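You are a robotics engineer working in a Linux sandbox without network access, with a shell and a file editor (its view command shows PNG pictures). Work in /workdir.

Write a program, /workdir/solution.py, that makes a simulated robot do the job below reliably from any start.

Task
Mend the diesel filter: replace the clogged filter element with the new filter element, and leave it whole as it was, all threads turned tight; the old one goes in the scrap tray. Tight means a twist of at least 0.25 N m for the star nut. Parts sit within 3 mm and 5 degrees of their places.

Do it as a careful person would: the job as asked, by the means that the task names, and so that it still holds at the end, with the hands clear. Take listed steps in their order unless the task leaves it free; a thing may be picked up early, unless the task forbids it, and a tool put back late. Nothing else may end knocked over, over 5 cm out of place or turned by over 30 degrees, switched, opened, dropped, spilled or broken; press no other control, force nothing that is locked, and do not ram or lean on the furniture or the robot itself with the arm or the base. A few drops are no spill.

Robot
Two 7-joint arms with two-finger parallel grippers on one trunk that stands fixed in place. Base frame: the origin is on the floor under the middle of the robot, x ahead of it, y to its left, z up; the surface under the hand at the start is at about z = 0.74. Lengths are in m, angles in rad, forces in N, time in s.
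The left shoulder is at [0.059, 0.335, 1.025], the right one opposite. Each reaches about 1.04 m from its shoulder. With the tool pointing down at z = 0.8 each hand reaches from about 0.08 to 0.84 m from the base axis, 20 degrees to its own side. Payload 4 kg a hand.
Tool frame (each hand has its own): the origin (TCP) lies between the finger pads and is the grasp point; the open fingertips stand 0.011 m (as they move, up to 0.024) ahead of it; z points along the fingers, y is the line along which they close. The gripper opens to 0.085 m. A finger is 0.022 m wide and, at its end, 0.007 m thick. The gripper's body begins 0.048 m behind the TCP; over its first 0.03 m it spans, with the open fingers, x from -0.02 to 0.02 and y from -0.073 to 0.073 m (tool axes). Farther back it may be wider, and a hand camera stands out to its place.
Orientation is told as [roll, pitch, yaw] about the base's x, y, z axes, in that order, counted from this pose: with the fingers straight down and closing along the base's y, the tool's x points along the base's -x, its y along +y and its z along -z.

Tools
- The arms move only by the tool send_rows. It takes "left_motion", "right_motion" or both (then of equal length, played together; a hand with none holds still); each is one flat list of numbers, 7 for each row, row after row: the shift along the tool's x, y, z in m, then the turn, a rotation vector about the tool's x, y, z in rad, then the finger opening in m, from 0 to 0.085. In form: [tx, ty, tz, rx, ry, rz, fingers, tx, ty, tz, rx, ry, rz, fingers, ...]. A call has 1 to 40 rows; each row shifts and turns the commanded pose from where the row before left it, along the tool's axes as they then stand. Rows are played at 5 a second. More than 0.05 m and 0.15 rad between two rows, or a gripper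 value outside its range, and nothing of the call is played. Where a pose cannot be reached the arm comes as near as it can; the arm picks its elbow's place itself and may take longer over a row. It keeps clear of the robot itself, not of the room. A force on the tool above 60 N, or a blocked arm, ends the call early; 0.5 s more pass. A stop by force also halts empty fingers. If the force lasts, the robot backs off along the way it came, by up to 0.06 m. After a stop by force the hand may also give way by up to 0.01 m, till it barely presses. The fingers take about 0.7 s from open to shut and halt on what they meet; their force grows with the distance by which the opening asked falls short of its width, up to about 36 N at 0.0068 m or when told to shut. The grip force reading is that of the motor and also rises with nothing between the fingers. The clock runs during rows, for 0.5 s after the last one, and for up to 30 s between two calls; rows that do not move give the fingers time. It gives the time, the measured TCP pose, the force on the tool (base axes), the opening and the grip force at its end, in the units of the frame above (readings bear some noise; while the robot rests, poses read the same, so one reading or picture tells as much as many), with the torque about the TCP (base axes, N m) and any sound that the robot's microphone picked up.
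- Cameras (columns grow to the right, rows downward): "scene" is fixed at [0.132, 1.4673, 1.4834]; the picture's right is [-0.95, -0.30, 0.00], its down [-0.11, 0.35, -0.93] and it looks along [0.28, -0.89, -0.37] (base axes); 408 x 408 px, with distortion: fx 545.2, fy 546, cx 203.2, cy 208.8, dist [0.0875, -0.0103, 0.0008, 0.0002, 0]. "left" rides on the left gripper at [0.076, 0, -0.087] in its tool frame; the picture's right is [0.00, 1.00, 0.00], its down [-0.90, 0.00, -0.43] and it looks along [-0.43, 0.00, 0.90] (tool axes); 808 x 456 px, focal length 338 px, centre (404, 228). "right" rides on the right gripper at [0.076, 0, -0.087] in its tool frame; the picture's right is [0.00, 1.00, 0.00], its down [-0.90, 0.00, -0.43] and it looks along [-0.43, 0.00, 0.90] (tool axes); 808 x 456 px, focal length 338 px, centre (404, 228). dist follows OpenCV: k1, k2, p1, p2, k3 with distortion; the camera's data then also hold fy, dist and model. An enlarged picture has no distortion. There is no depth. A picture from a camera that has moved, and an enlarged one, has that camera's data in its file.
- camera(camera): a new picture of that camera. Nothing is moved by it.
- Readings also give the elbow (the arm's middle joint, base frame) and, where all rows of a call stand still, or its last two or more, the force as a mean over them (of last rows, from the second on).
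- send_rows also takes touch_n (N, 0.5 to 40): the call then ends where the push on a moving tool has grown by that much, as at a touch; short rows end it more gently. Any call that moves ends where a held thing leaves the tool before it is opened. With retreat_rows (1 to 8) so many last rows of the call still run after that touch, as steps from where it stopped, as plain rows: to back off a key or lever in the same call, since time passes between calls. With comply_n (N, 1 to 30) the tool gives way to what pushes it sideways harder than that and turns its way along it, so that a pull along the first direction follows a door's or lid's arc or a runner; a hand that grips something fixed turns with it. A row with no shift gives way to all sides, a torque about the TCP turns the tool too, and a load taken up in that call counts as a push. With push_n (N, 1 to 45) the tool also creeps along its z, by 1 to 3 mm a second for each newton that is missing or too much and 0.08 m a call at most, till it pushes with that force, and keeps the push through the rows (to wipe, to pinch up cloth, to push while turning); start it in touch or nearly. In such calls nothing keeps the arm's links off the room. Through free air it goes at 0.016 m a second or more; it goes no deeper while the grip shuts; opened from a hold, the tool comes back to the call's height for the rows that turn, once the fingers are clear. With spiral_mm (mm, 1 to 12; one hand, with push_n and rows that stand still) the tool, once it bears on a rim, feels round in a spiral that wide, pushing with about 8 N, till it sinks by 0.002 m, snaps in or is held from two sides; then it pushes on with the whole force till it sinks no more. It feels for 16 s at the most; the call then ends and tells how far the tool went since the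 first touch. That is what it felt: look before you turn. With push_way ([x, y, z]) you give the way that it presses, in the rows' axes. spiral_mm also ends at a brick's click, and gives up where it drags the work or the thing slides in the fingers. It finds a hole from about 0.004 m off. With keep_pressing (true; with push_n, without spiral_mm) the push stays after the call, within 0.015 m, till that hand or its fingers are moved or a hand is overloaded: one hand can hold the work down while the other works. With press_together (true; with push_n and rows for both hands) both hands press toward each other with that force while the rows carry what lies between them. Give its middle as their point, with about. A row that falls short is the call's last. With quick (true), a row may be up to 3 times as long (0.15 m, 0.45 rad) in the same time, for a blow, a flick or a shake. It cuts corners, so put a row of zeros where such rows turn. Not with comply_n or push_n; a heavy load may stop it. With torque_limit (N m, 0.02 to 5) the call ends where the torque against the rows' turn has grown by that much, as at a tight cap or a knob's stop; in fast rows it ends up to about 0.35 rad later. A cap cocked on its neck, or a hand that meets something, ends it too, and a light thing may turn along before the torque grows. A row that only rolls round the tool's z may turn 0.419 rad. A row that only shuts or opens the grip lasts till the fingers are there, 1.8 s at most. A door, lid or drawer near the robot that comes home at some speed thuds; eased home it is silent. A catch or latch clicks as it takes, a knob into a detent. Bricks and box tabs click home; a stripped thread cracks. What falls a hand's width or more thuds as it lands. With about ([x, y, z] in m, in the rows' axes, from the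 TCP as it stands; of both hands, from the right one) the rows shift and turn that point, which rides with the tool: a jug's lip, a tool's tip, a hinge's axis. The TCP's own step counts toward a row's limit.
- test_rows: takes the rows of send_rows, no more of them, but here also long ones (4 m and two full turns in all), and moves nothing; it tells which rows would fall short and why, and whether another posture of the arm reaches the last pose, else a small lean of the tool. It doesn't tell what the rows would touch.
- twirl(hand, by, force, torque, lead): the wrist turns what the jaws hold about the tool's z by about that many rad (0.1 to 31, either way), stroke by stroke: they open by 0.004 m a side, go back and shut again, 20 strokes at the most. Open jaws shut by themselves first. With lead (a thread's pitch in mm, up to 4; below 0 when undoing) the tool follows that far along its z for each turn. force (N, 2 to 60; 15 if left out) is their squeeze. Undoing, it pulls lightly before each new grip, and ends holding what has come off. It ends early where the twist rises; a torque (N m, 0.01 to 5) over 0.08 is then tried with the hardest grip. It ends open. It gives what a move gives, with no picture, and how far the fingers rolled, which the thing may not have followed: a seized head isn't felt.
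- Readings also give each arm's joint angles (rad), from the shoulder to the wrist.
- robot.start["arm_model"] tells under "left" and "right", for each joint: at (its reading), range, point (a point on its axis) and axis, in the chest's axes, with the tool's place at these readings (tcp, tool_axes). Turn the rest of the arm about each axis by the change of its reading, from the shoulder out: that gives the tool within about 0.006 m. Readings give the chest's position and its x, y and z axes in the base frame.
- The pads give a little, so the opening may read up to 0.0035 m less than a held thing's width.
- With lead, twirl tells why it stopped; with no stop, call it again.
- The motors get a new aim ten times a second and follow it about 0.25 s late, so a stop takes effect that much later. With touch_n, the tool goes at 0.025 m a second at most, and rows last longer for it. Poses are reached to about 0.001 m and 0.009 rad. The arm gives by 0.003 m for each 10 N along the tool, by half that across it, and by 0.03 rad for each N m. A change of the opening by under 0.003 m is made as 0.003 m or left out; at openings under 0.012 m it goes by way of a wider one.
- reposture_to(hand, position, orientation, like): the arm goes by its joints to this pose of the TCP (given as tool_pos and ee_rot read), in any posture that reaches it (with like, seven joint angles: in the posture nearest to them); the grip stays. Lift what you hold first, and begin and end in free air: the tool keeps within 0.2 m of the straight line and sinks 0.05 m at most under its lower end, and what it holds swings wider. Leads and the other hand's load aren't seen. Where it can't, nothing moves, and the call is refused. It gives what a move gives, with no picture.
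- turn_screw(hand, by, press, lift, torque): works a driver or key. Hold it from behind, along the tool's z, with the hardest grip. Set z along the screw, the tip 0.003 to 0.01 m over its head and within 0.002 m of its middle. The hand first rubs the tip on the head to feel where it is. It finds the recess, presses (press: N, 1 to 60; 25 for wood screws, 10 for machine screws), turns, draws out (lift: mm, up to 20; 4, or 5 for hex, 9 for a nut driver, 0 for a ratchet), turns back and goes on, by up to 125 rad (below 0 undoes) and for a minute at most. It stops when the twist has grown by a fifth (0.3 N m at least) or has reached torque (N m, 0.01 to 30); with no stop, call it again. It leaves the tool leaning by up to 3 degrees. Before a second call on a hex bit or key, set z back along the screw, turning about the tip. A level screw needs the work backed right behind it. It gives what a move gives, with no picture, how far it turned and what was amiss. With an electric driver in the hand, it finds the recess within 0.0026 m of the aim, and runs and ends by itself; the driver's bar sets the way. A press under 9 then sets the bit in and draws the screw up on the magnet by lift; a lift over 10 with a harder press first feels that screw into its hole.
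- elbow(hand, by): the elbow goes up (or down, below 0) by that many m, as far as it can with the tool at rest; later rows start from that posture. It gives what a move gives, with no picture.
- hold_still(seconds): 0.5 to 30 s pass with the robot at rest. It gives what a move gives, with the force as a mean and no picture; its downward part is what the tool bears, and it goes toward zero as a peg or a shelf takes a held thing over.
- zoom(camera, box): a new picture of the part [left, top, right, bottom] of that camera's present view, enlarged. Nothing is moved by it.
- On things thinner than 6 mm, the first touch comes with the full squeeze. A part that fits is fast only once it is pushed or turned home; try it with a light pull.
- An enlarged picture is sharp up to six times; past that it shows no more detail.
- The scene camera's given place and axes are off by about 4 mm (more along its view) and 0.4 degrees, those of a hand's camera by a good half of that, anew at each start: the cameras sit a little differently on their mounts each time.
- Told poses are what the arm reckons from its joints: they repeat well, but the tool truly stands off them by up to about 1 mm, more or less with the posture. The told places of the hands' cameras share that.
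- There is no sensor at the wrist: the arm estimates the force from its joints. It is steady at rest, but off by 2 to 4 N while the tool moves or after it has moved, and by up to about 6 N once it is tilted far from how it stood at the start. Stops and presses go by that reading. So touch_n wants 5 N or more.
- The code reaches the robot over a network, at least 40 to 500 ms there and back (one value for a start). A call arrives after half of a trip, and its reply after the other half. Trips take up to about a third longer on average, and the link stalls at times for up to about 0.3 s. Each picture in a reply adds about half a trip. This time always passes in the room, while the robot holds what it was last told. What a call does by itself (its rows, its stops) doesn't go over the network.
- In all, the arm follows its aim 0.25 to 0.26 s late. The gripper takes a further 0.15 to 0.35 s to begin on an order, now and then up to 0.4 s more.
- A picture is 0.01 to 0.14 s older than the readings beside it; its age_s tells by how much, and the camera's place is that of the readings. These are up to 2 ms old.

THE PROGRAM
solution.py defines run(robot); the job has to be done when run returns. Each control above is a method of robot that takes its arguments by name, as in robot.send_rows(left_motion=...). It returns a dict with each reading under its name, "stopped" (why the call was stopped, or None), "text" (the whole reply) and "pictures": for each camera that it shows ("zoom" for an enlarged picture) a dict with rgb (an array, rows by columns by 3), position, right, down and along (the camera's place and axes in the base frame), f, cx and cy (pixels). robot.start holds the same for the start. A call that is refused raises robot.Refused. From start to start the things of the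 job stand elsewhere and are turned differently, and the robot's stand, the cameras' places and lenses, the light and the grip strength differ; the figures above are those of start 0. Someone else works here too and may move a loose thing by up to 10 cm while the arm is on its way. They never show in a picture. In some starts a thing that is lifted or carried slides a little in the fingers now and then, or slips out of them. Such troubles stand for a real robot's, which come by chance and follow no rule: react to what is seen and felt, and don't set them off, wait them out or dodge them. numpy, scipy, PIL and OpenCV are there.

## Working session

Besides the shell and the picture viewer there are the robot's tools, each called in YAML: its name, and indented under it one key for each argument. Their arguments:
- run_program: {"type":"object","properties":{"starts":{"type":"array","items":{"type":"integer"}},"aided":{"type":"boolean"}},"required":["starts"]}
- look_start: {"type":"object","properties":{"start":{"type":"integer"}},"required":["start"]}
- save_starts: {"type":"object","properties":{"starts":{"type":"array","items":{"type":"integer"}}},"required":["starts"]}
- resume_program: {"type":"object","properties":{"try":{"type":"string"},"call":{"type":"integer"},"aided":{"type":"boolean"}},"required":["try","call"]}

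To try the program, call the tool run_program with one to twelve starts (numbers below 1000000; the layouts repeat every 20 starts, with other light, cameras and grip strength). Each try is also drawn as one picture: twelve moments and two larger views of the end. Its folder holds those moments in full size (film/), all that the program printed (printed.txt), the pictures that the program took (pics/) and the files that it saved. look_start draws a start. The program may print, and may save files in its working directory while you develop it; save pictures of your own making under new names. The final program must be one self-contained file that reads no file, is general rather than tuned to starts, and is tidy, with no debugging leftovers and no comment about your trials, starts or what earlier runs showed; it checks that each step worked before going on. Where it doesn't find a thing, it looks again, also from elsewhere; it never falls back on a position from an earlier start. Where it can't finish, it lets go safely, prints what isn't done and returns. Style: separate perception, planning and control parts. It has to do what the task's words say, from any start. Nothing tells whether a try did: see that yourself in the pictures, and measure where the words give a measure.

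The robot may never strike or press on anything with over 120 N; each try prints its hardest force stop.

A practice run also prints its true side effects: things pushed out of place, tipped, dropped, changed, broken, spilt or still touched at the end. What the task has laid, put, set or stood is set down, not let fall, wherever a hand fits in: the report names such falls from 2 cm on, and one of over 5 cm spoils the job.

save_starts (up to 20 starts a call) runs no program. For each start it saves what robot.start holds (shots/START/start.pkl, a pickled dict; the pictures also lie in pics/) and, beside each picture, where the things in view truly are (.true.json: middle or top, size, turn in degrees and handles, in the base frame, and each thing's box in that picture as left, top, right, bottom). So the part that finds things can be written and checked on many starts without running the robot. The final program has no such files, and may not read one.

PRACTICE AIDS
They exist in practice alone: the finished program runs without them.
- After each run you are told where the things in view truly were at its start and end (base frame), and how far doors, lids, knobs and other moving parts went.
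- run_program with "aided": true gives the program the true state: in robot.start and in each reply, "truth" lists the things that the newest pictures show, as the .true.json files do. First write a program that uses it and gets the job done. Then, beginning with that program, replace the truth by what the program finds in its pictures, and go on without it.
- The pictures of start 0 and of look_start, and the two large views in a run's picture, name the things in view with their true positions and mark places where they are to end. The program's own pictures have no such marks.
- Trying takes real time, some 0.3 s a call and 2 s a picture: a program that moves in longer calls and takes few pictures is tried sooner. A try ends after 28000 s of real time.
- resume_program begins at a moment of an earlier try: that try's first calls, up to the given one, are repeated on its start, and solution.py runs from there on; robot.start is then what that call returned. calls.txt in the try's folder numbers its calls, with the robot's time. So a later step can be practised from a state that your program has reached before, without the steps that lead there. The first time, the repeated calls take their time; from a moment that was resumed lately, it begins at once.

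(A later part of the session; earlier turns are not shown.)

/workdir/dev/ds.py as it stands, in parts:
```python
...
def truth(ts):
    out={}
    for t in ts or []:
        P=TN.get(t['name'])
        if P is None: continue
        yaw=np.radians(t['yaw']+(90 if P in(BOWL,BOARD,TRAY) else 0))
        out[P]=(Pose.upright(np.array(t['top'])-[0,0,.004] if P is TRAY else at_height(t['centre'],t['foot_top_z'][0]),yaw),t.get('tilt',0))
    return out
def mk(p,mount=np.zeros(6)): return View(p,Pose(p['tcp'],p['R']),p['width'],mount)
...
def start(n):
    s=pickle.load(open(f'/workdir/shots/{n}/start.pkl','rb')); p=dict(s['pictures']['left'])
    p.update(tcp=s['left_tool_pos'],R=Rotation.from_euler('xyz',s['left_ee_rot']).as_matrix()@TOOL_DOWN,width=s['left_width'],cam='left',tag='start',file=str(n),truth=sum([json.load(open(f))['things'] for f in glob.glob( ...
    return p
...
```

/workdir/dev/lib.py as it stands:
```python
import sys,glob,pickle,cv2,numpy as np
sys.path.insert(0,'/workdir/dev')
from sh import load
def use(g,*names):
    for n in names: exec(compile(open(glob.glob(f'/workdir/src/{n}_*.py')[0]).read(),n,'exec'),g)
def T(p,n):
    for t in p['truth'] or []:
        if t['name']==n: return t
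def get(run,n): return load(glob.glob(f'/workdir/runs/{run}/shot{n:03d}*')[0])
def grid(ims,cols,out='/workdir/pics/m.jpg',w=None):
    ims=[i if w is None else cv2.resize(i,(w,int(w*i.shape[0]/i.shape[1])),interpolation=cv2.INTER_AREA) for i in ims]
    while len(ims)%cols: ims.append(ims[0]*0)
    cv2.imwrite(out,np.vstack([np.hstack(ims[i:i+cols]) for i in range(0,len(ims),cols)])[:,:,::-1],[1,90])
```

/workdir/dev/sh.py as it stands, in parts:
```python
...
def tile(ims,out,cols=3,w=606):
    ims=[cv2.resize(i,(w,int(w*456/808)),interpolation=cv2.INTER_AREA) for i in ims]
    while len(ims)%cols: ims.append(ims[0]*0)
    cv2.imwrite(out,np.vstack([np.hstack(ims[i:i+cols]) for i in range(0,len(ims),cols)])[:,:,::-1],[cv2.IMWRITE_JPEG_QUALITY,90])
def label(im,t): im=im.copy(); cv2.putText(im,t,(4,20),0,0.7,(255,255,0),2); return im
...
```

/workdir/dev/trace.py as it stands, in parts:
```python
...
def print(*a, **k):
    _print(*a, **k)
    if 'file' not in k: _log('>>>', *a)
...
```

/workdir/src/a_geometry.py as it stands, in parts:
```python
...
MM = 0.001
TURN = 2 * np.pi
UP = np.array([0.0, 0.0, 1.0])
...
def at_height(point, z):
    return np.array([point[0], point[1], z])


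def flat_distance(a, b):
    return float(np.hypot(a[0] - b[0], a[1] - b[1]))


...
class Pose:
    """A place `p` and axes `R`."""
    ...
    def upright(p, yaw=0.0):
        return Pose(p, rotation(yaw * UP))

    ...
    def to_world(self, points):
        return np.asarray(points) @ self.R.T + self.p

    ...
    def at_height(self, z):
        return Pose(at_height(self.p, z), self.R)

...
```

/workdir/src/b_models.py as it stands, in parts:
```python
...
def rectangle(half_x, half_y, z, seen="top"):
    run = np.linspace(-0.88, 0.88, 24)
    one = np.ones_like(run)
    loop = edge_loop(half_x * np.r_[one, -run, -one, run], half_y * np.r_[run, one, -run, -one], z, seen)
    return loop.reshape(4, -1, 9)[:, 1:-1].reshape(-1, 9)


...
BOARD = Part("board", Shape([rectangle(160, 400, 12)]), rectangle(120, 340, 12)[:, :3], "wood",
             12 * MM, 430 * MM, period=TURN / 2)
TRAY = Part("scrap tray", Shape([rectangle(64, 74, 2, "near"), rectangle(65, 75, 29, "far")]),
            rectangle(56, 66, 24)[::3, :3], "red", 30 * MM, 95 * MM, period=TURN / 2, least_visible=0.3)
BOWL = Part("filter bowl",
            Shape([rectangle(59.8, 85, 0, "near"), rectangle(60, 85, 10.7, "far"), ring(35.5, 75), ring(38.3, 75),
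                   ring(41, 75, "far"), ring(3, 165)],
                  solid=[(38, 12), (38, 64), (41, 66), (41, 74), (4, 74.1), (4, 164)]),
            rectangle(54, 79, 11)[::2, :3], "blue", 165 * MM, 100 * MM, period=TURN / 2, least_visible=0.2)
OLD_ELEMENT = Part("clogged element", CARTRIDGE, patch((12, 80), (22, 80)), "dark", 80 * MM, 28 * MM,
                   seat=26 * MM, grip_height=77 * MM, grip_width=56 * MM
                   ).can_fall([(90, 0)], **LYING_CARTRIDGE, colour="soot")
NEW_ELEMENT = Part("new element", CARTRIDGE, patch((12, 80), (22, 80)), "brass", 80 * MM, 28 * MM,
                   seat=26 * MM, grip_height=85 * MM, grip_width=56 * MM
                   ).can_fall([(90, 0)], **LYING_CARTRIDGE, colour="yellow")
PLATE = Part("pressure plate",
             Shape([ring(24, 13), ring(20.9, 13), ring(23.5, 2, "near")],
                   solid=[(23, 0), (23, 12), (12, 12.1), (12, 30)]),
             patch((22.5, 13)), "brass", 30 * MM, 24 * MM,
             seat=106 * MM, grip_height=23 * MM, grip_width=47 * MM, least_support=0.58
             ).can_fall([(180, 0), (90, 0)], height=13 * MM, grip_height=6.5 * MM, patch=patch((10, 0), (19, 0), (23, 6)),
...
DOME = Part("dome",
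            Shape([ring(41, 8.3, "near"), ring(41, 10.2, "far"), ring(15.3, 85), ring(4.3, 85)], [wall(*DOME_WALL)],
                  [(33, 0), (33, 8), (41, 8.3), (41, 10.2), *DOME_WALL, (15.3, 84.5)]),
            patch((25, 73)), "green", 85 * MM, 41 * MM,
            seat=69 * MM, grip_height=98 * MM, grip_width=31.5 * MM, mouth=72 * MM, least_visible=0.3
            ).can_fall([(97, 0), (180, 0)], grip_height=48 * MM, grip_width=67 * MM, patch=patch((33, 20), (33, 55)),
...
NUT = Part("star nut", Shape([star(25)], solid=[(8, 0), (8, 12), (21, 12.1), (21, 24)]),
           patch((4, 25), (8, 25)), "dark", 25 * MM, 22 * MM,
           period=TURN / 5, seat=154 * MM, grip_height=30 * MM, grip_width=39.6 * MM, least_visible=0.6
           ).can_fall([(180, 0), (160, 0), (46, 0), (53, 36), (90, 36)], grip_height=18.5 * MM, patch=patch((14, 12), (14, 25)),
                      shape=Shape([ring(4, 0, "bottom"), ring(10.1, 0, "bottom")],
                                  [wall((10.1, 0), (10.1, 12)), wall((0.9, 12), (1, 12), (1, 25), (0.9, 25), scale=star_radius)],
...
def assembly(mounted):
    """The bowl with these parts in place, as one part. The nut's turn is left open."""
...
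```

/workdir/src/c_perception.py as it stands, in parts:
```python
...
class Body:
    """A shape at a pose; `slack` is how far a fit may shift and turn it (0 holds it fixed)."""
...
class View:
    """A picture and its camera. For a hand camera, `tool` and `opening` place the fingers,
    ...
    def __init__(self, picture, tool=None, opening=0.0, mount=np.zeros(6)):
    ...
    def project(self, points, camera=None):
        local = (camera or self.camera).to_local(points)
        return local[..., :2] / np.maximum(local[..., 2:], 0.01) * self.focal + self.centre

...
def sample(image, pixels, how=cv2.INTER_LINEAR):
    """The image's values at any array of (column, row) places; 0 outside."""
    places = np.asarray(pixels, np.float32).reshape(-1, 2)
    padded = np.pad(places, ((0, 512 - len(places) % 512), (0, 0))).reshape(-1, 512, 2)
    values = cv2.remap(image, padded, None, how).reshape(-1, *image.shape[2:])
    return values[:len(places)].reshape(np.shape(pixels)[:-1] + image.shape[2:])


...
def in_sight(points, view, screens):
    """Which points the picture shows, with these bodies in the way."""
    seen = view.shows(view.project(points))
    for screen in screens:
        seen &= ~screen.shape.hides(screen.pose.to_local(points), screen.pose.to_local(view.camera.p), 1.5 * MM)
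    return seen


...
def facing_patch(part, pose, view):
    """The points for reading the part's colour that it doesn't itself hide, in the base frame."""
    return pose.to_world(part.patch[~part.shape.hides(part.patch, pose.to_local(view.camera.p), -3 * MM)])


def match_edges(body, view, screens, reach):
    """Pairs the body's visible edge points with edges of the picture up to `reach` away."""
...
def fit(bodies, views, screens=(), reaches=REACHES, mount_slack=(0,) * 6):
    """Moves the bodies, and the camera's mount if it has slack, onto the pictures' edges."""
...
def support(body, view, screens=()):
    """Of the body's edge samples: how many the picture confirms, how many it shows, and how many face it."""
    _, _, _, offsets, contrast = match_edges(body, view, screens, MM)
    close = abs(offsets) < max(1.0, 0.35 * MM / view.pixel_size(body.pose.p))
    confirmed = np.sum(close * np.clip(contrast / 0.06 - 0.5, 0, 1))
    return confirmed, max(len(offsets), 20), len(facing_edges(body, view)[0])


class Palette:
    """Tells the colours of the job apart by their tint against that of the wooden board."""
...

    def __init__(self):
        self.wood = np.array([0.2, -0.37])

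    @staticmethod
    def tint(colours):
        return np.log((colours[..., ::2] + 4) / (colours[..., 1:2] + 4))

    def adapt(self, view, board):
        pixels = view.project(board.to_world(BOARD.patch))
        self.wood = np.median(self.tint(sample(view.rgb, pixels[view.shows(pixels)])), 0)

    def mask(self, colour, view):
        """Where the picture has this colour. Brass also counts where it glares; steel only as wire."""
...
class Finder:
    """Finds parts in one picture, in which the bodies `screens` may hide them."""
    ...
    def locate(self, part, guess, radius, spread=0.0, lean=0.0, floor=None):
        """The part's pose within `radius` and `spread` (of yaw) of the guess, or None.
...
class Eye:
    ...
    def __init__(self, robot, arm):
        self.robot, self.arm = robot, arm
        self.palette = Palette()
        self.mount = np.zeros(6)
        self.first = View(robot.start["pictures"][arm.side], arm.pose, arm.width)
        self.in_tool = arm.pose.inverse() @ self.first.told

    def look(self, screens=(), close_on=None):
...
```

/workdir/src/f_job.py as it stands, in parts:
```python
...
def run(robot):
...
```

```bash
cd /workdir; grep -B2 -A1 'star nut.*NONE' runs/023_start29/log.txt | cut -c1-150 | head -14; grep -B2 'NONE' runs/023_start36/log.txt | cut -c1-150; grep -E 'camera|zoom|locate|mount' runs/023_start31/log.txt | cut -c1-130| head -20; cat dev/sh.py
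```

```text
186 t414/740 fasten/start_on_stud/pick/grasp/approach/hover_over/set_fingers 1  p 0.4432 0.0683 0.9740 r 0.001 0.000 -1.391 F 1.1 -0.7 -0.6 Mz 0.29 w 
187 zoom #53 fasten/start_on_stud/pick/grasp/approach/hover_over/sight/glance/look/look
      locate star nut 0.4s NONE near 0.4454 0.0688 0.7402 
188 camera #54 fasten/start_on_stud/pick/grasp/approach/hover_over/sight/scan/look/look
--
193 t443/793 fasten/start_on_stud/pick/grasp/approach/hover_over/travel/move 18  p 0.4441 0.0682 0.9741 r 0.003 0.000 -1.389 F -0.8 -1.1 2.0 Mz 0.22 w
194 zoom #58 fasten/start_on_stud/pick/grasp/approach/hover_over/sight/glance/look/look
      locate star nut 0.3s NONE near 0.4458 0.0691 0.7413 
195 camera #59 fasten/start_on_stud/pick/grasp/approach/hover_over/sight/scan/look/look
--
200 t472/837 fasten/start_on_stud/pick/grasp/approach/hover_over/travel/move 18  p 0.4435 0.0681 0.9743 r 0.002 0.000 -1.389 F -0.9 -0.8 1.4 Mz 0.04 w
201 zoom #63 fasten/start_on_stud/pick/grasp/approach/hover_over/sight/glance/look/look
      locate star nut 0.3s NONE near 0.4458 0.0686 0.7410 
202 camera #64 fasten/start_on_stud/pick/grasp/approach/hover_over/sight/scan/look/look
169 zoom #48 put_on/start_on_stud/pick/grasp/glance/look/look
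      T dome 0.359 0.156 0.74 -83.0 0
      locate dome 0.2s NONE near 0.4247 0.1510 0.7413 
--
176 t415/726 put_on/start_on_stud/pick/grasp/approach/hover_over/set_fingers 1  p 0.4248 0.1507 0.9752 r -0.002 0.000 2.674 F 0.7 1.1 0.5 Mz -0.25 w 0
177 zoom #50 put_on/start_on_stud/pick/grasp/approach/hover_over/sight/glance/look/look
      locate dome 0.2s NONE near 0.4247 0.1510 0.7413 
--
      locate scrap tray 0.3s 0.5859 -0.2462 0.7491 yaw 0.4 lean 0.0 moved -10.5 -0.8 -0.0 m 17 err 0.9 -1.2 -6.9
265 zoom #72 scrap/is_scrapped/sight/glance/look/look
      locate clogged element 0.0s NONE near 0.5891 -0.2371 0.7550 
--
267 t636/1222 scrap/is_scrapped/sight/search/tour/travel/move 2  p 0.4774 -0.1170 1.0798 r -0.005 -0.004 2.326 F 0.0 0.3 0.3 Mz -0.29 w 0.0624 j7 0.14
268 camera #74 scrap/is_scrapped/sight/search/scan/look/look
      locate clogged element 4.3s NONE near 0.5491 -0.2371 0.7797 
--
270 camera #75 scrap/is_scrapped/sight/search/scan/look/look
      locate clogged element 0.4s 0.5918 -0.2374 0.7545 yaw -0.0 lean 0.0 moved 2.7 -0.3 2.5 m 95 err 1.8 1.6 -1.5
      locate clogged element 6.5s NONE near 0.5491 -0.2371 0.7797 
      locate filter bowl 1.3s 0.6364 0.0656 0.7511 yaw 0.2 lean 0.0 moved 136.4 -34.4 -0.9 m 61 
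3 zoom #1 survey/calibrate/look/look
      locate filter bowl 0.8s 0.6323 0.0709 0.7535 yaw 0.2 lean 0.0 moved -4.1 5.3 1.5 m 85 err -2.7 0.9 1.5
5 zoom #2 survey/calibrate/look/look
      locate filter bowl 0.9s 0.6369 0.0712 0.7540 yaw 0.1 lean 0.0 moved 0.5 5.6 2.0 m 85 err 1.9 1.2 2.0
7 zoom #3 survey/calibrate/look/look
      locate filter bowl 0.8s 0.6346 0.0672 0.7538 yaw 0.2 lean 0.0 moved -1.9 1.6 1.8 m 86 err -0.4 -2.8 1.8
      locate star nut 0.2s NONE near 0.6346 0.0698 0.9060 
      locate board 0.3s NONE near 0.6346 0.0698 0.7400 
9 camera #4 survey/find_board/look/look
      locate board 0.4s NONE near 0.6346 0.0698 0.7400 
11 camera #5 survey/find_board/look/look
      locate board 0.0s NONE near 0.6346 0.0698 0.7400 
13 camera #6 survey/find_board/look/look
      locate board 0.4s NONE near 0.6346 0.0698 0.7400 
15 camera #7 survey/find_board/look/look
      locate board 0.0s NONE near 0.6346 0.0698 0.7400 
17 camera #8 survey/find_board/look/look
      locate board 0.4s NONE near 0.6346 0.0698 0.7400 
19 camera #9 survey/find_board/look/look
import pickle,glob,sys,cv2,numpy as np
def load(f):
    p=pickle.load(open(f,'rb')); p['rgb']=cv2.imdecode(np.frombuffer(p['png'],np.uint8),1); p['file']=f; return p
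def tile(ims,out,cols=3,w=606):
    ims=[cv2.resize(i,(w,int(w*456/808)),interpolation=cv2.INTER_AREA) for i in ims]
    while len(ims)%cols: ims.append(ims[0]*0)
    cv2.imwrite(out,np.vstack([np.hstack(ims[i:i+cols]) for i in range(0,len(ims),cols)])[:,:,::-1],[cv2.IMWRITE_JPEG_QUALITY,90])
def label(im,t): im=im.copy(); cv2.putText(im,t,(4,20),0,0.7,(255,255,0),2); return im
if __name__=='__main__':
    run=sys.argv[1]; fs=[glob.glob(f'runs/{run}/shot{int(n):03d}*')[0] for n in sys.argv[4:]]
    tile([label(load(f)['rgb'],f.split('shot')[1][:-4]) for f in fs],'pics/m.jpg',int(sys.argv[2]),int(sys.argv[3]))
```

```bash
cd /workdir; cat > dev/v.py <<'E'
# v.py cols width run:shot ... -> pics/m.jpg
from lib import *
from sh import tile,label
tile([label(get(a.split(':')[0].replace('_','_start'),int(a.split(':')[1]))['rgb'],a) for a in sys.argv[3:]],'/workdir/pics/m.jpg',int(sys.argv[1]),int(sys.argv[2]))
E
python3 dev/v.py 3 500 023_29:53 023_29:54 023_37:53 023_31:3 023_31:4 023_31:5 023_36:72 023_36:73 023_33:35; grep -B1 'tray.*NONE' runs/023_start33/log.txt | cut -c1-100
```

```text
100 zoom #26 scrap/sight/glance/look/look
      locate scrap tray 0.1s NONE near 0.5360 -0.3487 0.7482 
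--
250 zoom #69 scrap/sight/glance/look/look
      locate scrap tray 0.1s NONE near 0.5473 -0.3451 0.7516 
```

View /workdir/pics/m.jpg

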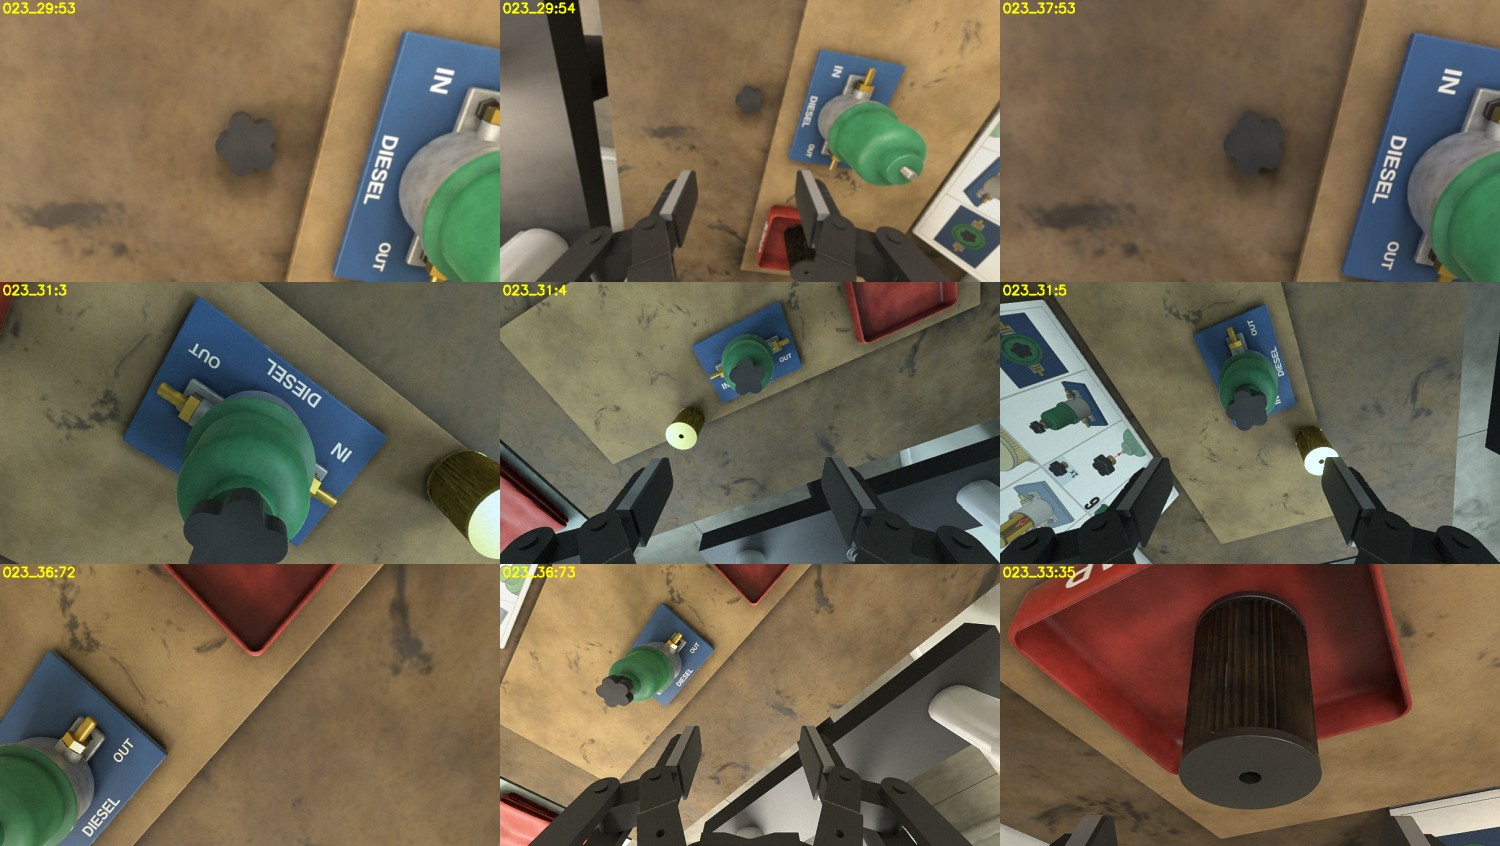

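save_starts:
  starts: [40,41,42,43,44,45,46,47,48,49,50,51,52,53,54,55,56,57,58,59]

```text
shots/40: start.pkl, pics/000_scene.true.json, pics/000_right.true.json, pics/000_left.true.json
shots/41: start.pkl, pics/000_scene.true.json, pics/000_right.true.json, pics/000_left.true.json
shots/42: start.pkl, pics/000_scene.true.json, pics/000_right.true.json, pics/000_left.true.json
shots/43: start.pkl, pics/000_scene.true.json, pics/000_right.true.json, pics/000_left.true.json
shots/44: start.pkl, pics/000_scene.true.json, pics/000_right.true.json, pics/000_left.true.json
shots/45: start.pkl, pics/000_scene.true.json, pics/000_right.true.json, pics/000_left.true.json
shots/46: start.pkl, pics/000_scene.true.json, pics/000_right.true.json, pics/000_left.true.json
shots/47: start.pkl, pics/000_scene.true.json, pics/000_right.true.json, pics/000_left.true.json
shots/48: start.pkl, pics/000_scene.true.json, pics/000_right.true.json, pics/000_left.true.json
shots/49: start.pkl, pics/000_scene.true.json, pics/000_right.true.json, pics/000_left.true.json
shots/50: start.pkl, pics/000_scene.true.json, pics/000_right.true.json, pics/000_left.true.json
shots/51: start.pkl, pics/000_scene.true.json, pics/000_right.true.json, pics/000_left.true.json
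shots/52: start.pkl, pics/000_scene.true.json, pics/000_right.true.json, pics/000_left.true.json
shots/53: start.pkl, pics/000_scene.true.json, pics/000_right.true.json, pics/000_left.true.json
shots/54: start.pkl, pics/000_scene.true.json, pics/000_right.true.json, pics/000_left.true.json
shots/55: start.pkl, pics/000_scene.true.json, pics/000_right.true.json, pics/000_left.true.json
shots/56: start.pkl, pics/000_scene.true.json, pics/000_right.true.json, pics/000_left.true.json
shots/57: start.pkl, pics/000_scene.true.json, pics/000_right.true.json, pics/000_left.true.json
shots/58: start.pkl, pics/000_scene.true.json, pics/000_right.true.json, pics/000_left.true.json
shots/59: start.pkl, pics/000_scene.true.json, pics/000_right.true.json, pics/000_left.true.json
```

save_starts:
  starts: [60,61,62,63,64,65,66,67,68,69,70,71,72,73,74,75,76,77,78,79]

```text
shots/60: start.pkl, pics/000_scene.true.json, pics/000_right.true.json, pics/000_left.true.json
shots/61: start.pkl, pics/000_scene.true.json, pics/000_right.true.json, pics/000_left.true.json
shots/62: start.pkl, pics/000_scene.true.json, pics/000_right.true.json, pics/000_left.true.json
shots/63: start.pkl, pics/000_scene.true.json, pics/000_right.true.json, pics/000_left.true.json
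shots/64: start.pkl, pics/000_scene.true.json, pics/000_right.true.json, pics/000_left.true.json
shots/65: start.pkl, pics/000_scene.true.json, pics/000_right.true.json, pics/000_left.true.json
shots/66: start.pkl, pics/000_scene.true.json, pics/000_right.true.json, pics/000_left.true.json
shots/67: start.pkl, pics/000_scene.true.json, pics/000_right.true.json, pics/000_left.true.json
shots/68: start.pkl, pics/000_scene.true.json, pics/000_right.true.json, pics/000_left.true.json
shots/69: start.pkl, pics/000_scene.true.json, pics/000_right.true.json, pics/000_left.true.json
shots/70: start.pkl, pics/000_scene.true.json, pics/000_right.true.json, pics/000_left.true.json
shots/71: start.pkl, pics/000_scene.true.json, pics/000_right.true.json, pics/000_left.true.json
shots/72: start.pkl, pics/000_scene.true.json, pics/000_right.true.json, pics/000_left.true.json
shots/73: start.pkl, pics/000_scene.true.json, pics/000_right.true.json, pics/000_left.true.json
shots/74: start.pkl, pics/000_scene.true.json, pics/000_right.true.json, pics/000_left.true.json
shots/75: start.pkl, pics/000_scene.true.json, pics/000_right.true.json, pics/000_left.true.json
shots/76: start.pkl, pics/000_scene.true.json, pics/000_right.true.json, pics/000_left.true.json
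shots/77: start.pkl, pics/000_scene.true.json, pics/000_right.true.json, pics/000_left.true.json
shots/78: start.pkl, pics/000_scene.true.json, pics/000_right.true.json, pics/000_left.true.json
shots/79: start.pkl, pics/000_scene.true.json, pics/000_right.true.json, pics/000_left.true.json
```

save_starts:
  starts: [20,21,22,23,24,25,26,27,28,29,30,31,32,33,34,35,36,37,38,39]

```text
shots/20: start.pkl, pics/000_scene.true.json, pics/000_right.true.json, pics/000_left.true.json
shots/21: start.pkl, pics/000_scene.true.json, pics/000_right.true.json, pics/000_left.true.json
shots/22: start.pkl, pics/000_scene.true.json, pics/000_right.true.json, pics/000_left.true.json
shots/23: start.pkl, pics/000_scene.true.json, pics/000_right.true.json, pics/000_left.true.json
shots/24: start.pkl, pics/000_scene.true.json, pics/000_right.true.json, pics/000_left.true.json
shots/25: start.pkl, pics/000_scene.true.json, pics/000_right.true.json, pics/000_left.true.json
shots/26: start.pkl, pics/000_scene.true.json, pics/000_right.true.json, pics/000_left.true.json
shots/27: start.pkl, pics/000_scene.true.json, pics/000_right.true.json, pics/000_left.true.json
shots/28: start.pkl, pics/000_scene.true.json, pics/000_right.true.json, pics/000_left.true.json
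shots/29: start.pkl, pics/000_scene.true.json, pics/000_right.true.json, pics/000_left.true.json
shots/30: start.pkl, pics/000_scene.true.json, pics/000_right.true.json, pics/000_left.true.json
shots/31: start.pkl, pics/000_scene.true.json, pics/000_right.true.json, pics/000_left.true.json
shots/32: start.pkl, pics/000_scene.true.json, pics/000_right.true.json, pics/000_left.true.json
shots/33: start.pkl, pics/000_scene.true.json, pics/000_right.true.json, pics/000_left.true.json
shots/34: start.pkl, pics/000_scene.true.json, pics/000_right.true.json, pics/000_left.true.json
shots/35: start.pkl, pics/000_scene.true.json, pics/000_right.true.json, pics/000_left.true.json
shots/36: start.pkl, pics/000_scene.true.json, pics/000_right.true.json, pics/000_left.true.json
shots/37: start.pkl, pics/000_scene.true.json, pics/000_right.true.json, pics/000_left.true.json
shots/38: start.pkl, pics/000_scene.true.json, pics/000_right.true.json, pics/000_left.true.json
shots/39: start.pkl, pics/000_scene.true.json, pics/000_right.true.json, pics/000_left.true.json
```

```bash
cd /workdir; ls shots | tr '\n' ' '; cat dev/ds.py dev/t1.py
```

```text
0 1 10 11 12 13 14 15 16 17 18 19 2 20 21 22 23 24 25 26 27 28 29 3 30 31 32 33 34 35 36 37 38 39 4 40 41 42 43 44 45 46 47 48 49 5 50 51 52 53 54 55 56 57 58 59 6 60 61 62 63 64 65 66 67 68 69 7 70 71 72 73 74 75 76 77 78 79 8 9 # dataset helpers: truth poses of parts in stored shots, calibrated mounts
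from lib import *
import os,json
use(globals(),'a','b','c')
TN={'filter dome':DOME,'star nut':NUT,'diesel filter bowl':BOWL,'pressure plate':PLATE,'clogged filter element':OLD_ELEMENT,'new filter element':NEW_ELEMENT,'filter job board':BOARD,'filter scrap':TRAY}
def truth(ts):
    out={}
    for t in ts or []:
        P=TN.get(t['name'])
        if P is None: continue
        yaw=np.radians(t['yaw']+(90 if P in(BOWL,BOARD,TRAY) else 0))
        out[P]=(Pose.upright(np.array(t['top'])-[0,0,.004] if P is TRAY else at_height(t['centre'],t['foot_top_z'][0]),yaw),t.get('tilt',0))
    return out
def mk(p,mount=np.zeros(6)): return View(p,Pose(p['tcp'],p['R']),p['width'],mount)
def draw(p,v,bodies,screens=(),txt=''):
    im=p['rgb'].copy(); cs,_=cv2.findContours(v.clear,cv2.RETR_LIST,cv2.CHAIN_APPROX_SIMPLE); cv2.drawContours(im,cs,-1,(0,255,255),1)
    for i,b in enumerate(bodies):
        pts,nm,f,off,con=match_edges(b,v,[*screens,*bodies[:i],*bodies[i+1:]],MM)
        for u,o,c in zip(v.project(b.pose.to_world(pts)),off,con):
            cv2.circle(im,(int(u[0]*16),int(u[1]*16)),20,(0,0,255) if abs(o)<1 and c>.05 else (255,0,255),-1,cv2.LINE_AA,4)
    cv2.putText(im,txt,(4,20),0,.7,(255,255,0),2)
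    return im
RUNS=sorted(r for r in os.listdir('/workdir/runs') if r[:3] in('009','010','011'))
def shots(run): return [load(f) for f in sorted(glob.glob(f'/workdir/runs/{run}/shot*.pkl'))]
def start(n):
    s=pickle.load(open(f'/workdir/shots/{n}/start.pkl','rb')); p=dict(s['pictures']['left'])
    p.update(tcp=s['left_tool_pos'],R=Rotation.from_euler('xyz',s['left_ee_rot']).as_matrix()@TOOL_DOWN,width=s['left_width'],cam='left',tag='start',file=str(n),truth=sum([json.load(open(f))['things'] for f in glob.glob(f'/workdir/shots/{n}/pics/*.true.json')],[]))
    return p
MOUNTS=pickle.load(open('/workdir/dev/mounts.pkl','rb'))
if __name__=='__main__':
    for run in RUNS:
        ps=[p for p in shots(run) if p['tag']=='calib']; vs=[mk(p) for p in ps]; t={}
        for p in ps: t.update(truth(p['truth']))
        B=[Body(P.shape,t[P][0],(.005,.005,.0005,0,0,.05 if P.period else 0)) for P in (BOWL,DOME,NUT)]
        fit(B,vs,reaches=np.array([6,4,3,2,1,.6])*MM,mount_slack=(.003,)*3+(.004,)*3); MOUNTS[run]=vs[0].mount
        print(run,len(ps),np.round(vs[0].mount*1e3,1),[np.round((b.pose.p-t[P][0].p)*1e3,1).tolist() for b,P in zip(B,(BOWL,DOME,NUT))],[round(min(float(support(b,v,[o for o in B if o is not b])[0]) for v in vs),2) for b in B])
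    pickle.dump(MOUNTS,open('/workdir/dev/mounts.pkl','wb'))
from ds import *
import time
ims=[]
for n in range(20):
    p=start(n); v=mk(p); t=truth(p['truth']); pal=Palette(); t0=time.time(); out=[]; B=[]
    f=t[DOME][0].p; t.setdefault(BOARD,(Pose(at_height(f,.74)+[.07,0,0]),0)); t.setdefault(TRAY,(Pose(at_height(f,.752)+[0,-.265,0]),0))
    S=(10*MM,10*MM,4*MM,0,0,.2)
    def go(P,g,r,sp,scr=()):
        F=Finder(v,pal,scr); q=F.locate(P,g,r,sp,slack=S)
        out.append(P.name[:4]+' '+('NONE' if q is None else '%.0f %.0f %.0f m%.2f'%(*((q.p-t[P][0].p)*1e3),F.merit(P,q))))
        if q is not None: B.append(Body(P.shape,q))
        return q
    A=assembly([OLD_ELEMENT,PLATE,DOME,NUT]); t[A]=(Pose(at_height(f,.752)),0); d=go(A,Pose([.5,.1,.752]),.45,TURN/4)
    if d is not None:
        bo=go(BOARD,Pose(at_height(d.p,.74)),.15,0.05,B[:])
        if bo: pal.adapt(v,bo)
        go(TRAY,Pose([.5,-.1,.752]),.4,TURN/4); go(NEW_ELEMENT,Pose([.5,.1,.752]),.45,0)
    print(n,' | '.join(out),'%.1fs'%(time.time()-t0))
    if n in(0,4,10,12): ims.append(draw(p,v,B))
grid(ims,2)
```

```bash
cd /workdir/dev; cat > c1.py <<'E'
from ds import *
rows=[];ims=[]
for n in range(80):
    p=start(n); v=mk(p); t=truth(p['truth']); f=at_height(t[DOME][0].p,.752); A=[Body(assembly([OLD_ELEMENT,PLATE,DOME,NUT]).shape,Pose(f))]
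    def T_(pts,scr=A):
        pts=pts[in_sight(pts,v,scr)]
        return np.r_[np.median(Palette.tint(sample(v.rgb,v.project(pts))),0),np.median(sample(v.rgb,v.project(pts))[:,1])] if len(pts)>2 else np.full(3,np.nan)
    rows.append([T_(Pose(f+[.07,0,-.012]).to_world(BOARD.patch)),T_(Pose(f+[-.17,0,-.024]).to_world(rectangle(50,250,12)[:,:3])),T_(Pose(f).to_world(BOWL.patch)),T_(Pose(f+DOME.seat*UP).to_world(DOME.patch),[]),
      T_(Pose(f+NUT.seat*UP).to_world(NUT.patch),[]),T_(Pose(f+[0,-.265,0]).to_world(TRAY.patch)),T_(t[NEW_ELEMENT][0].to_world(NEW_ELEMENT.patch)),
      np.r_[np.median(Palette.tint(v.rgb[v.clear>0]),0),np.median(v.rgb[...,1])]])
R=np.array(rows); np.set_printoptions(precision=2,suppress=True,linewidth=200)
for i,k in enumerate('board bench blue green nut red brass median'.split()):
    d=R[:,i]-R[:,0]*[1,1,0]*(i>0); print(k,*[np.nanpercentile(d[:,j],[0,5,50,95,100]) for j in range(3)],np.isnan(d[:,0]).sum())
o=np.argsort(R[:,0,0]); print([(int(n),R[n,0].round(2).tolist()) for n in [*o[:6],*o[-3:]]]); o2=np.argsort(R[:,0,1]); o3=np.argsort(R[:,0,2])
grid([start(n)['rgb'] for n in [o[0],o[1],o[-1],o2[0],o2[-1],o3[0],o3[1],o3[-1],np.nanargmin((R[:,4]-R[:,0])[:,1])]],3,w=500)
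E
python3 c1.py
```

```text
board [0.05 0.14 0.21 0.26 0.28] [-0.44 -0.43 -0.37 -0.32 -0.28] [ 92.6  101.23 119.39 149.81 164.53] 0
bench [-0.02 -0.02 -0.01  0.    0.01] [0.03 0.05 0.07 0.08 0.08] [ 71.95  75.84  91.39 120.34 128.19] 0
blue [-0.56 -0.55 -0.52 -0.44 -0.4 ] [0.55 0.61 0.66 0.68 0.69] [ 69.26  72.32  86.18 108.57 117.01] 0
green [-0.83 -0.78 -0.73 -0.49 -0.35] [-0.04 -0.03 -0.01  0.01  0.01] [ 81.71  90.   110.74 142.52 151.96] 5
nut [-0.2  -0.19 -0.17 -0.16 -0.14] [0.25 0.28 0.3  0.31 0.32] [42.91 48.14 57.44 71.09 84.11] 25
red [0.65 0.71 0.81 0.84 0.86] [0.14 0.14 0.17 0.18 0.2 ] [29.49 32.87 41.54 54.21 67.38] 0
brass [-0.14 -0.14 -0.13 -0.12 -0.11] [-0.2  -0.19 -0.18 -0.15 -0.14] [103.72 125.41 158.43 195.7  214.38] 0
median [-0.03 -0.02 -0.01 -0.01 -0.  ] [0.04 0.07 0.08 0.1  0.11] [ 78.82  84.9  101.24 127.8  132.76] 0
[(31, [0.05, -0.28, 119.62]), (9, [0.13, -0.32, 124.44]), (42, [0.14, -0.35, 132.22]), (56, [0.14, -0.3, 140.1]), (0, [0.14, -0.34, 114.77]), (11, [0.15, -0.34, 110.5]), (62, [0.27, -0.43, 118.82]), (4, [0.27, -0.44, 109.66]), (14, [0.28, -0.4, 154.06])]
```

View /workdir/pics/m.jpg

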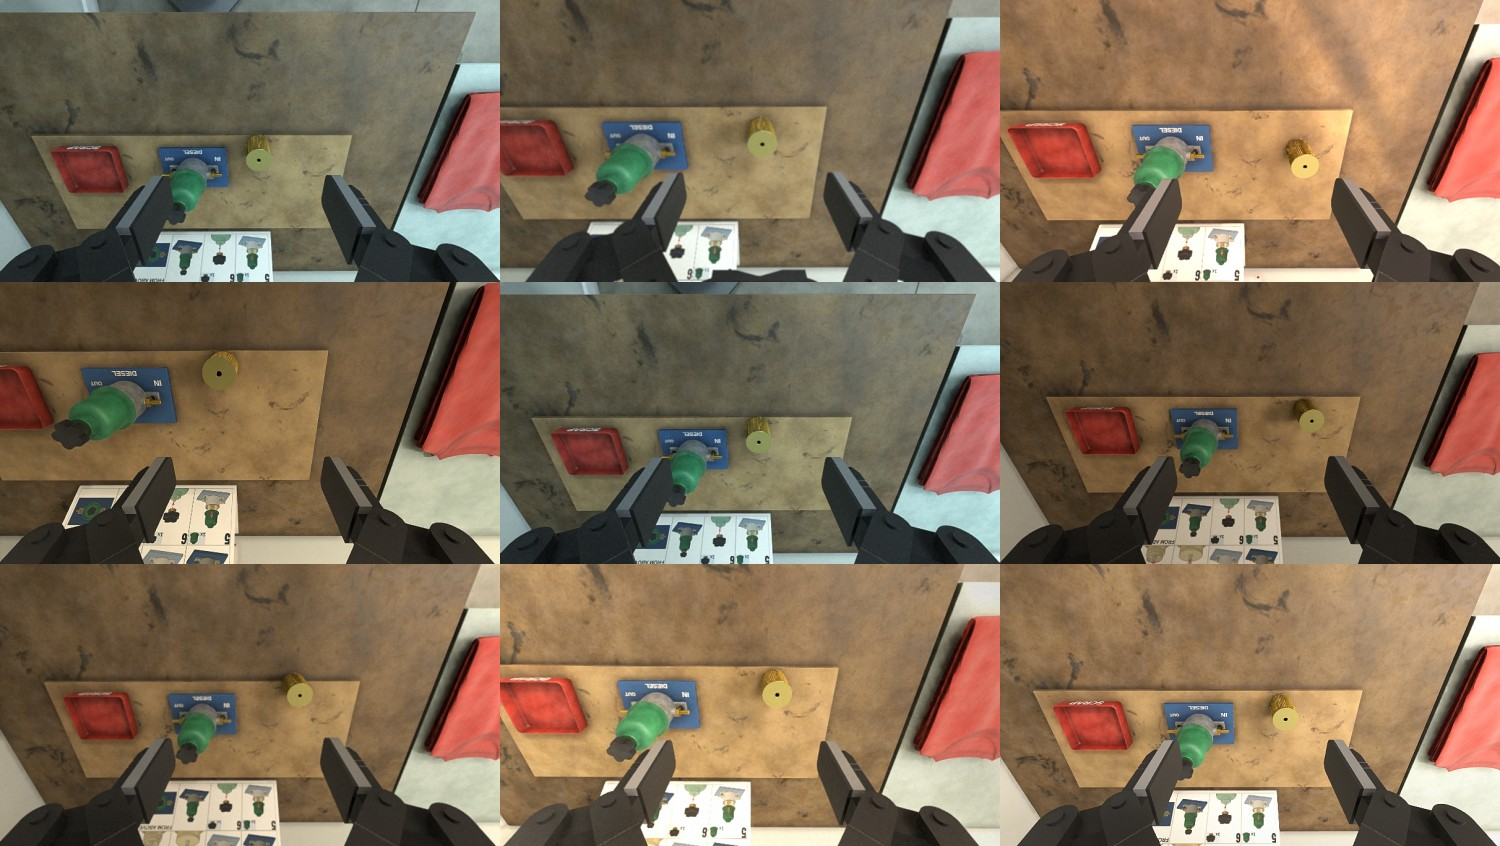

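```bash
cd /workdir; python3 - <<'E'
def sub(f,a,b):
    s=open(f).read(); assert s.count(a)==1,(f,a,s.count(a)); open(f,'w').write(s.replace(a,b))
c='src/c_perception.py'
sub(c,'''    def __init__(self):
        self.wood = np.array([0.2, -0.37])
''','''    def __init__(self, view):
        """Until the board is found, its tint is judged by the bench, which fills the view and is greyer."""
        self.wood = np.median(self.tint(view.rgb[view.clear > 0]), 0) + [0.01, -0.08]
''')
sub(c,'''        self.palette = Palette()
        self.mount = np.zeros(6)
        self.first = View(robot.start["pictures"][arm.side], arm.pose, arm.width)
''','''        self.mount = np.zeros(6)
        self.first = View(robot.start["pictures"][arm.side], arm.pose, arm.width)
        self.palette = Palette(self.first)
''')
E
cat > dev/e1.py <<'E'
# replay of the close looks of full runs: margins of detection per part
from ds import *
import re,sys,multiprocessing as mp
NM={P.name:P for P in (TRAY,BOWL,OLD_ELEMENT,NEW_ELEMENT,PLATE,DOME,NUT)}
def palette(run):
    p=start(int(run.split('start')[1])); v=mk(p); pal=Palette(v); pal.adapt(v,Pose(at_height(truth(p['truth'])[DOME][0].p,.74)+[.07,0,0])); return pal
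def looks(run):
    L=open(f'/workdir/runs/{run}/log.txt').read().split('\n'); out=[]; cur=None
    for l in L:
        m=re.match(r'\d+ (zoom|camera) #(\d+) (\S+)',l)
        if m: cur=(int(m[2]),m[3]); continue
        m=re.match(r' +locate (.+?) [\d.]+s (NONE near )?(\S+) (\S+) (\S+)',l)
        if m and cur and m[1] in NM and ('glance' in cur[1] or 'sight_filter' in cur[1]): out.append((cur[0],NM[m[1]],np.array([float(x) for x in m.groups()[2:]]),cur[1])); cur=None
    return out
def setup(run,n,P,pal):
    p=get(run,n); t=truth(p['truth']); fp=t[BOWL][0] if BOWL in t else None; scr=[]
    on=[Q for Q in (OLD_ELEMENT,NEW_ELEMENT,PLATE,DOME,NUT) if Q in t and fp and flat_distance(t[Q][0].p,fp.p)<.006 and t[Q][0].p[2]<fp.p[2]+Q.seat+.01]
    if fp and P is not BOWL: scr.append(Body(assembly([Q for Q in on if Q is not P]).shape,fp))
    scr+=[Body(Q.shape,t[Q][0]) for Q in (OLD_ELEMENT,NEW_ELEMENT,PLATE,DOME,NUT) if Q in t and Q is not P and Q not in on]
    return p,t,Finder(mk(p,p['mount']),pal,scr),(assembly(on) if P is BOWL else P)
def job(run):
    pal=palette(run); out=[]; seen=set()
    for n,P,g,st in looks(run):
        if P.name.split()[-1] not in sys.argv[1].split(','): continue
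        p,t,F,Q=setup(run,n,P,pal); key=(P.name,*np.round(p['tcp'],2),*np.round(p['R'][:,0],1))
        if P not in t or t[P][1]>5 or flat_distance(t[P][0].p,g)>.012 or key in seen: continue
        seen.add(key); T=t[P][0]; G=Pose.upright(T.p+[.002,-.002,0],T.yaw+.2*(P is NUT)); t0=__import__('time').process_time()
        q=F.locate(Q,G,12*MM,.3 if P is BOWL else TURN); ok=q is not None
        if not ok:
            b=Body(Q.shape,T,(.01,.01,.003,0,0,.2*(P.period>0))); fit([b],[F.view],F.screens); q=b.pose
        c,s,f=support(Body(Q.shape,q),F.view,F.screens); pts=facing_patch(Q,q,F.view); pts=pts[in_sight(pts,F.view,F.screens)]
        col=np.sum(sample(F.mask(P.colour),F.view.project(pts)))/max(len(pts),3)
        out.append((P.name,f'{run[:3]}_{run.split("start")[1]}:{n}',ok,c/s,s/max(f,1),col,(q.p-T.p)*1e3,st.split('/')[-4]))
    return out
if __name__=='__main__':
    runs=sorted(r for r in os.listdir('/workdir/runs') if r[:3] in sys.argv[2].split(','))
    with mp.Pool(2) as pool: R=sum(pool.map(job,runs,1),[])
    for name in NM:
        X=[r for r in R if r[0]==name]
        if not X: continue
        O=[r for r in X if r[2]]; E=np.array([r[6] for r in O])
        print(name,f'{len(O)}/{len(X)} sup',np.percentile([r[3] for r in X],[0,5,25,50]).round(2),'vis',np.percentile([r[4] for r in X],[0,5,50]).round(2),'col',np.percentile([r[5] for r in X],[0,5,50]).round(2),'rms',np.sqrt((E**2).mean(0)).round(1),'max',abs(E).max(0).round(1))
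        print('   ','; '.join(f'{r[1]} {"" if r[2] else "MISS "}{r[3]:.2f} v{r[4]:.2f} c{r[5]:.2f}' for r in sorted(X,key=lambda r:(r[2],r[3]))[:7]))
E
cd dev; time python3 e1.py tray,bowl,element,plate,dome,nut 022,023
```

```text
scrap tray 25/28 sup [0.35 0.55 0.76 0.84] vis [0.23 0.23 0.5 ] col [0.   0.44 1.  ] rms [6.1 2.5 0.4] max [11.8  6.8  1.1]
    023_33:26 MISS 0.35 v0.23 c0.00; 022_4:26 MISS 0.54 v0.23 c0.33; 023_32:26 MISS 0.57 v0.23 c0.63; 023_28:29 0.64 v0.67 c1.00; 023_36:29 0.68 v0.64 c1.00; 023_36:71 0.74 v0.39 c0.88; 022_3:29 0.75 v0.69 c1.00
filter bowl 62/62 sup [0.64 0.7  0.76 0.81] vis [1. 1. 1.] col [0.83 0.84 0.92] rms [1.  1.2 0.6] max [2.2 2.5 1.3]
    023_28:52 0.64 v1.00 c0.83; 023_37:52 0.65 v1.00 c0.86; 023_39:52 0.69 v1.00 c0.83; 023_29:83 0.70 v1.00 c0.85; 022_3:52 0.70 v1.00 c0.86; 023_29:52 0.71 v1.00 c0.84; 023_29:46 0.72 v1.00 c0.93
clogged element 59/60 sup [0.   0.78 0.84 0.9 ] vis [0.12 0.49 0.56] col [0. 1. 1.] rms [1.2 1.1 0.7] max [2.5 2.3 3. ]
    023_36:72 MISS 0.00 v0.12 c0.00; 023_29:27 0.76 v0.53 c0.93; 023_39:27 0.76 v0.50 c1.00; 022_3:27 0.78 v0.54 c1.00; 023_32:32 0.78 v0.55 c1.00; 023_30:27 0.79 v0.54 c1.00; 022_4:31 0.80 v0.49 c1.00
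new element 46/46 sup [0.6  0.79 0.84 0.87] vis [0.49 0.5  1.  ] col [0.93 1.   1.  ] rms [0.9 0.9 0.3] max [1.7 2.  1.3]
    023_29:33 0.60 v1.00 c1.00; 023_39:33 0.74 v1.00 c1.00; 023_29:37 0.79 v0.57 c1.00; 023_30:33 0.80 v1.00 c1.00; 023_20:37 0.81 v0.54 c1.00; 023_28:33 0.81 v1.00 c1.00; 023_20:33 0.81 v1.00 c1.00
pressure plate 94/94 sup [0.63 0.72 0.81 0.88] vis [0.91 0.91 1.  ] col [0.88 0.94 1.  ] rms [0.9 0.9 0.3] max [2.  2.  1.1]
    023_29:43 0.63 v0.92 c1.00; 023_20:44 0.68 v0.91 c1.00; 023_39:43 0.69 v0.92 c1.00; 023_30:43 0.70 v0.92 c1.00; 023_39:44 0.70 v0.93 c1.00; 023_28:43 0.72 v0.91 c1.00; 023_32:47 0.73 v0.92 c1.00
dome 85/85 sup [0.6  0.68 0.75 0.8 ] vis [0.78 0.79 0.92] col [0.91 1.   1.  ] rms [0.9 0.9 0.4] max [1.7 2.1 1.7]
    023_29:51 0.60 v0.93 c1.00; 023_39:18 0.64 v0.81 c1.00; 023_29:17 0.66 v0.92 c1.00; 023_30:18 0.68 v0.79 c1.00; 023_30:17 0.68 v0.88 c1.00; 023_28:18 0.68 v0.81 c1.00; 023_20:17 0.70 v0.93 c1.00
star nut 107/113 sup [0.26 0.48 0.69 0.8 ] vis [1. 1. 1.] col [1. 1. 1.] rms [0.9 1.  0.5] max [2.  2.7 1.3]
    023_29:53 MISS 0.26 v1.00 c1.00; 023_37:53 MISS 0.42 v1.00 c1.00; 023_28:53 MISS 0.43 v1.00 c1.00; 023_28:60 MISS 0.44 v1.00 c1.00; 023_39:53 MISS 0.45 v1.00 c1.00; 023_30:53 MISS 0.48 v1.00 c1.00; 023_28:65 0.48 v1.00 c1.00
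real	1m15.133s
user	2m18.168s
sys	0m2.909s
```

```bash
cd /workdir/dev; cat > c2.py <<'E'
from e1 import *
np.set_printoptions(precision=3,suppress=True,linewidth=200)
for run in sorted(r for r in os.listdir('/workdir/runs') if r[:3] in ('022','023') and '31' not in r):
    pal=palette(run); n=[n for n,P,g,st in looks(run) if P is NUT and 'start_on_stud' in st and 'hover' in st]
    if not n: continue
    p,t,F,Q=setup(run,n[0],NUT,pal); v=F.view; out=[]; rgb0=v.rgb.copy()
    for k in (1,2,3):
        m=rgb0.mean(2,keepdims=True); v.rgb=m+k*(rgb0-m)
        b=Body(NUT.shape,t[NUT][0],(.01,.01,.003,0,0,.2)); fit([b],[v],F.screens); _,_,_,off,con=match_edges(b,v,F.screens,MM)
        g=np.linalg.norm(v.rgb[:,2:]-v.rgb[:,:-2],axis=2)/2/(m[:,1:-1,0]+40); g=g[v.clear[:,1:-1]>0]
        out.append(f'k{k} edge {np.percentile(con,[10,50])} bg {np.percentile(g,[50,80])} close {np.mean(abs(off)<1):.2f}')
    print(run[4:],f'z{t[NUT][0].p[2]:.2f}',*out[:3:2],sep=' | ')
E
python3 c2.py
```

```text
start1 | z0.74 | k1 edge [0.029 0.07 ] bg [0.009 0.017] close 0.94 | k3 edge [0.059 0.139] bg [0.014 0.023] close 0.99
start3 | z0.74 | k1 edge [0.026 0.054] bg [0.009 0.017] close 0.98 | k3 edge [0.055 0.142] bg [0.014 0.023] close 0.99
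start4 | z0.74 | k1 edge [0.024 0.067] bg [0.006 0.013] close 0.93 | k3 edge [0.057 0.13 ] bg [0.008 0.017] close 0.96
start6 | z0.74 | k1 edge [0.036 0.058] bg [0.006 0.013] close 0.95 | k3 edge [0.055 0.134] bg [0.009 0.017] close 0.96
start20 | z0.74 | k1 edge [0.035 0.064] bg [0.007 0.015] close 0.96 | k3 edge [0.064 0.121] bg [0.011 0.019] close 0.95
start25 | z0.74 | k1 edge [0.035 0.059] bg [0.008 0.015] close 0.96 | k3 edge [0.063 0.144] bg [0.012 0.02 ] close 0.99
start28 | z0.74 | k1 edge [0.029 0.055] bg [0.006 0.012] close 0.93 | k3 edge [0.051 0.124] bg [0.009 0.016] close 0.95
start29 | z0.74 | k1 edge [0.007 0.049] bg [0.007 0.014] close 0.55 | k3 edge [0.054 0.13 ] bg [0.01  0.018] close 0.95
start30 | z0.74 | k1 edge [0.025 0.057] bg [0.007 0.014] close 0.94 | k3 edge [0.053 0.13 ] bg [0.01  0.018] close 0.97
start32 | z0.74 | k1 edge [0.027 0.069] bg [0.008 0.016] close 0.93 | k3 edge [0.055 0.139] bg [0.012 0.021] close 0.96
start33 | z0.74 | k1 edge [0.031 0.068] bg [0.009 0.017] close 0.97 | k3 edge [0.064 0.147] bg [0.014 0.022] close 0.96
start35 | z0.74 | k1 edge [0.041 0.077] bg [0.006 0.013] close 0.96 | k3 edge [0.07  0.147] bg [0.008 0.017] close 0.97
start36 | z0.74 | k1 edge [0.039 0.073] bg [0.008 0.016] close 0.95 | k3 edge [0.069 0.159] bg [0.012 0.021] close 0.99
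start37 | z0.74 | k1 edge [0.028 0.05 ] bg [0.006 0.014] close 0.92 | k3 edge [0.057 0.124] bg [0.01  0.017] close 0.96
start39 | z0.74 | k1 edge [0.027 0.055] bg [0.006 0.014] close 0.93 | k3 edge [0.061 0.12 ] bg [0.01  0.018] close 0.95
```

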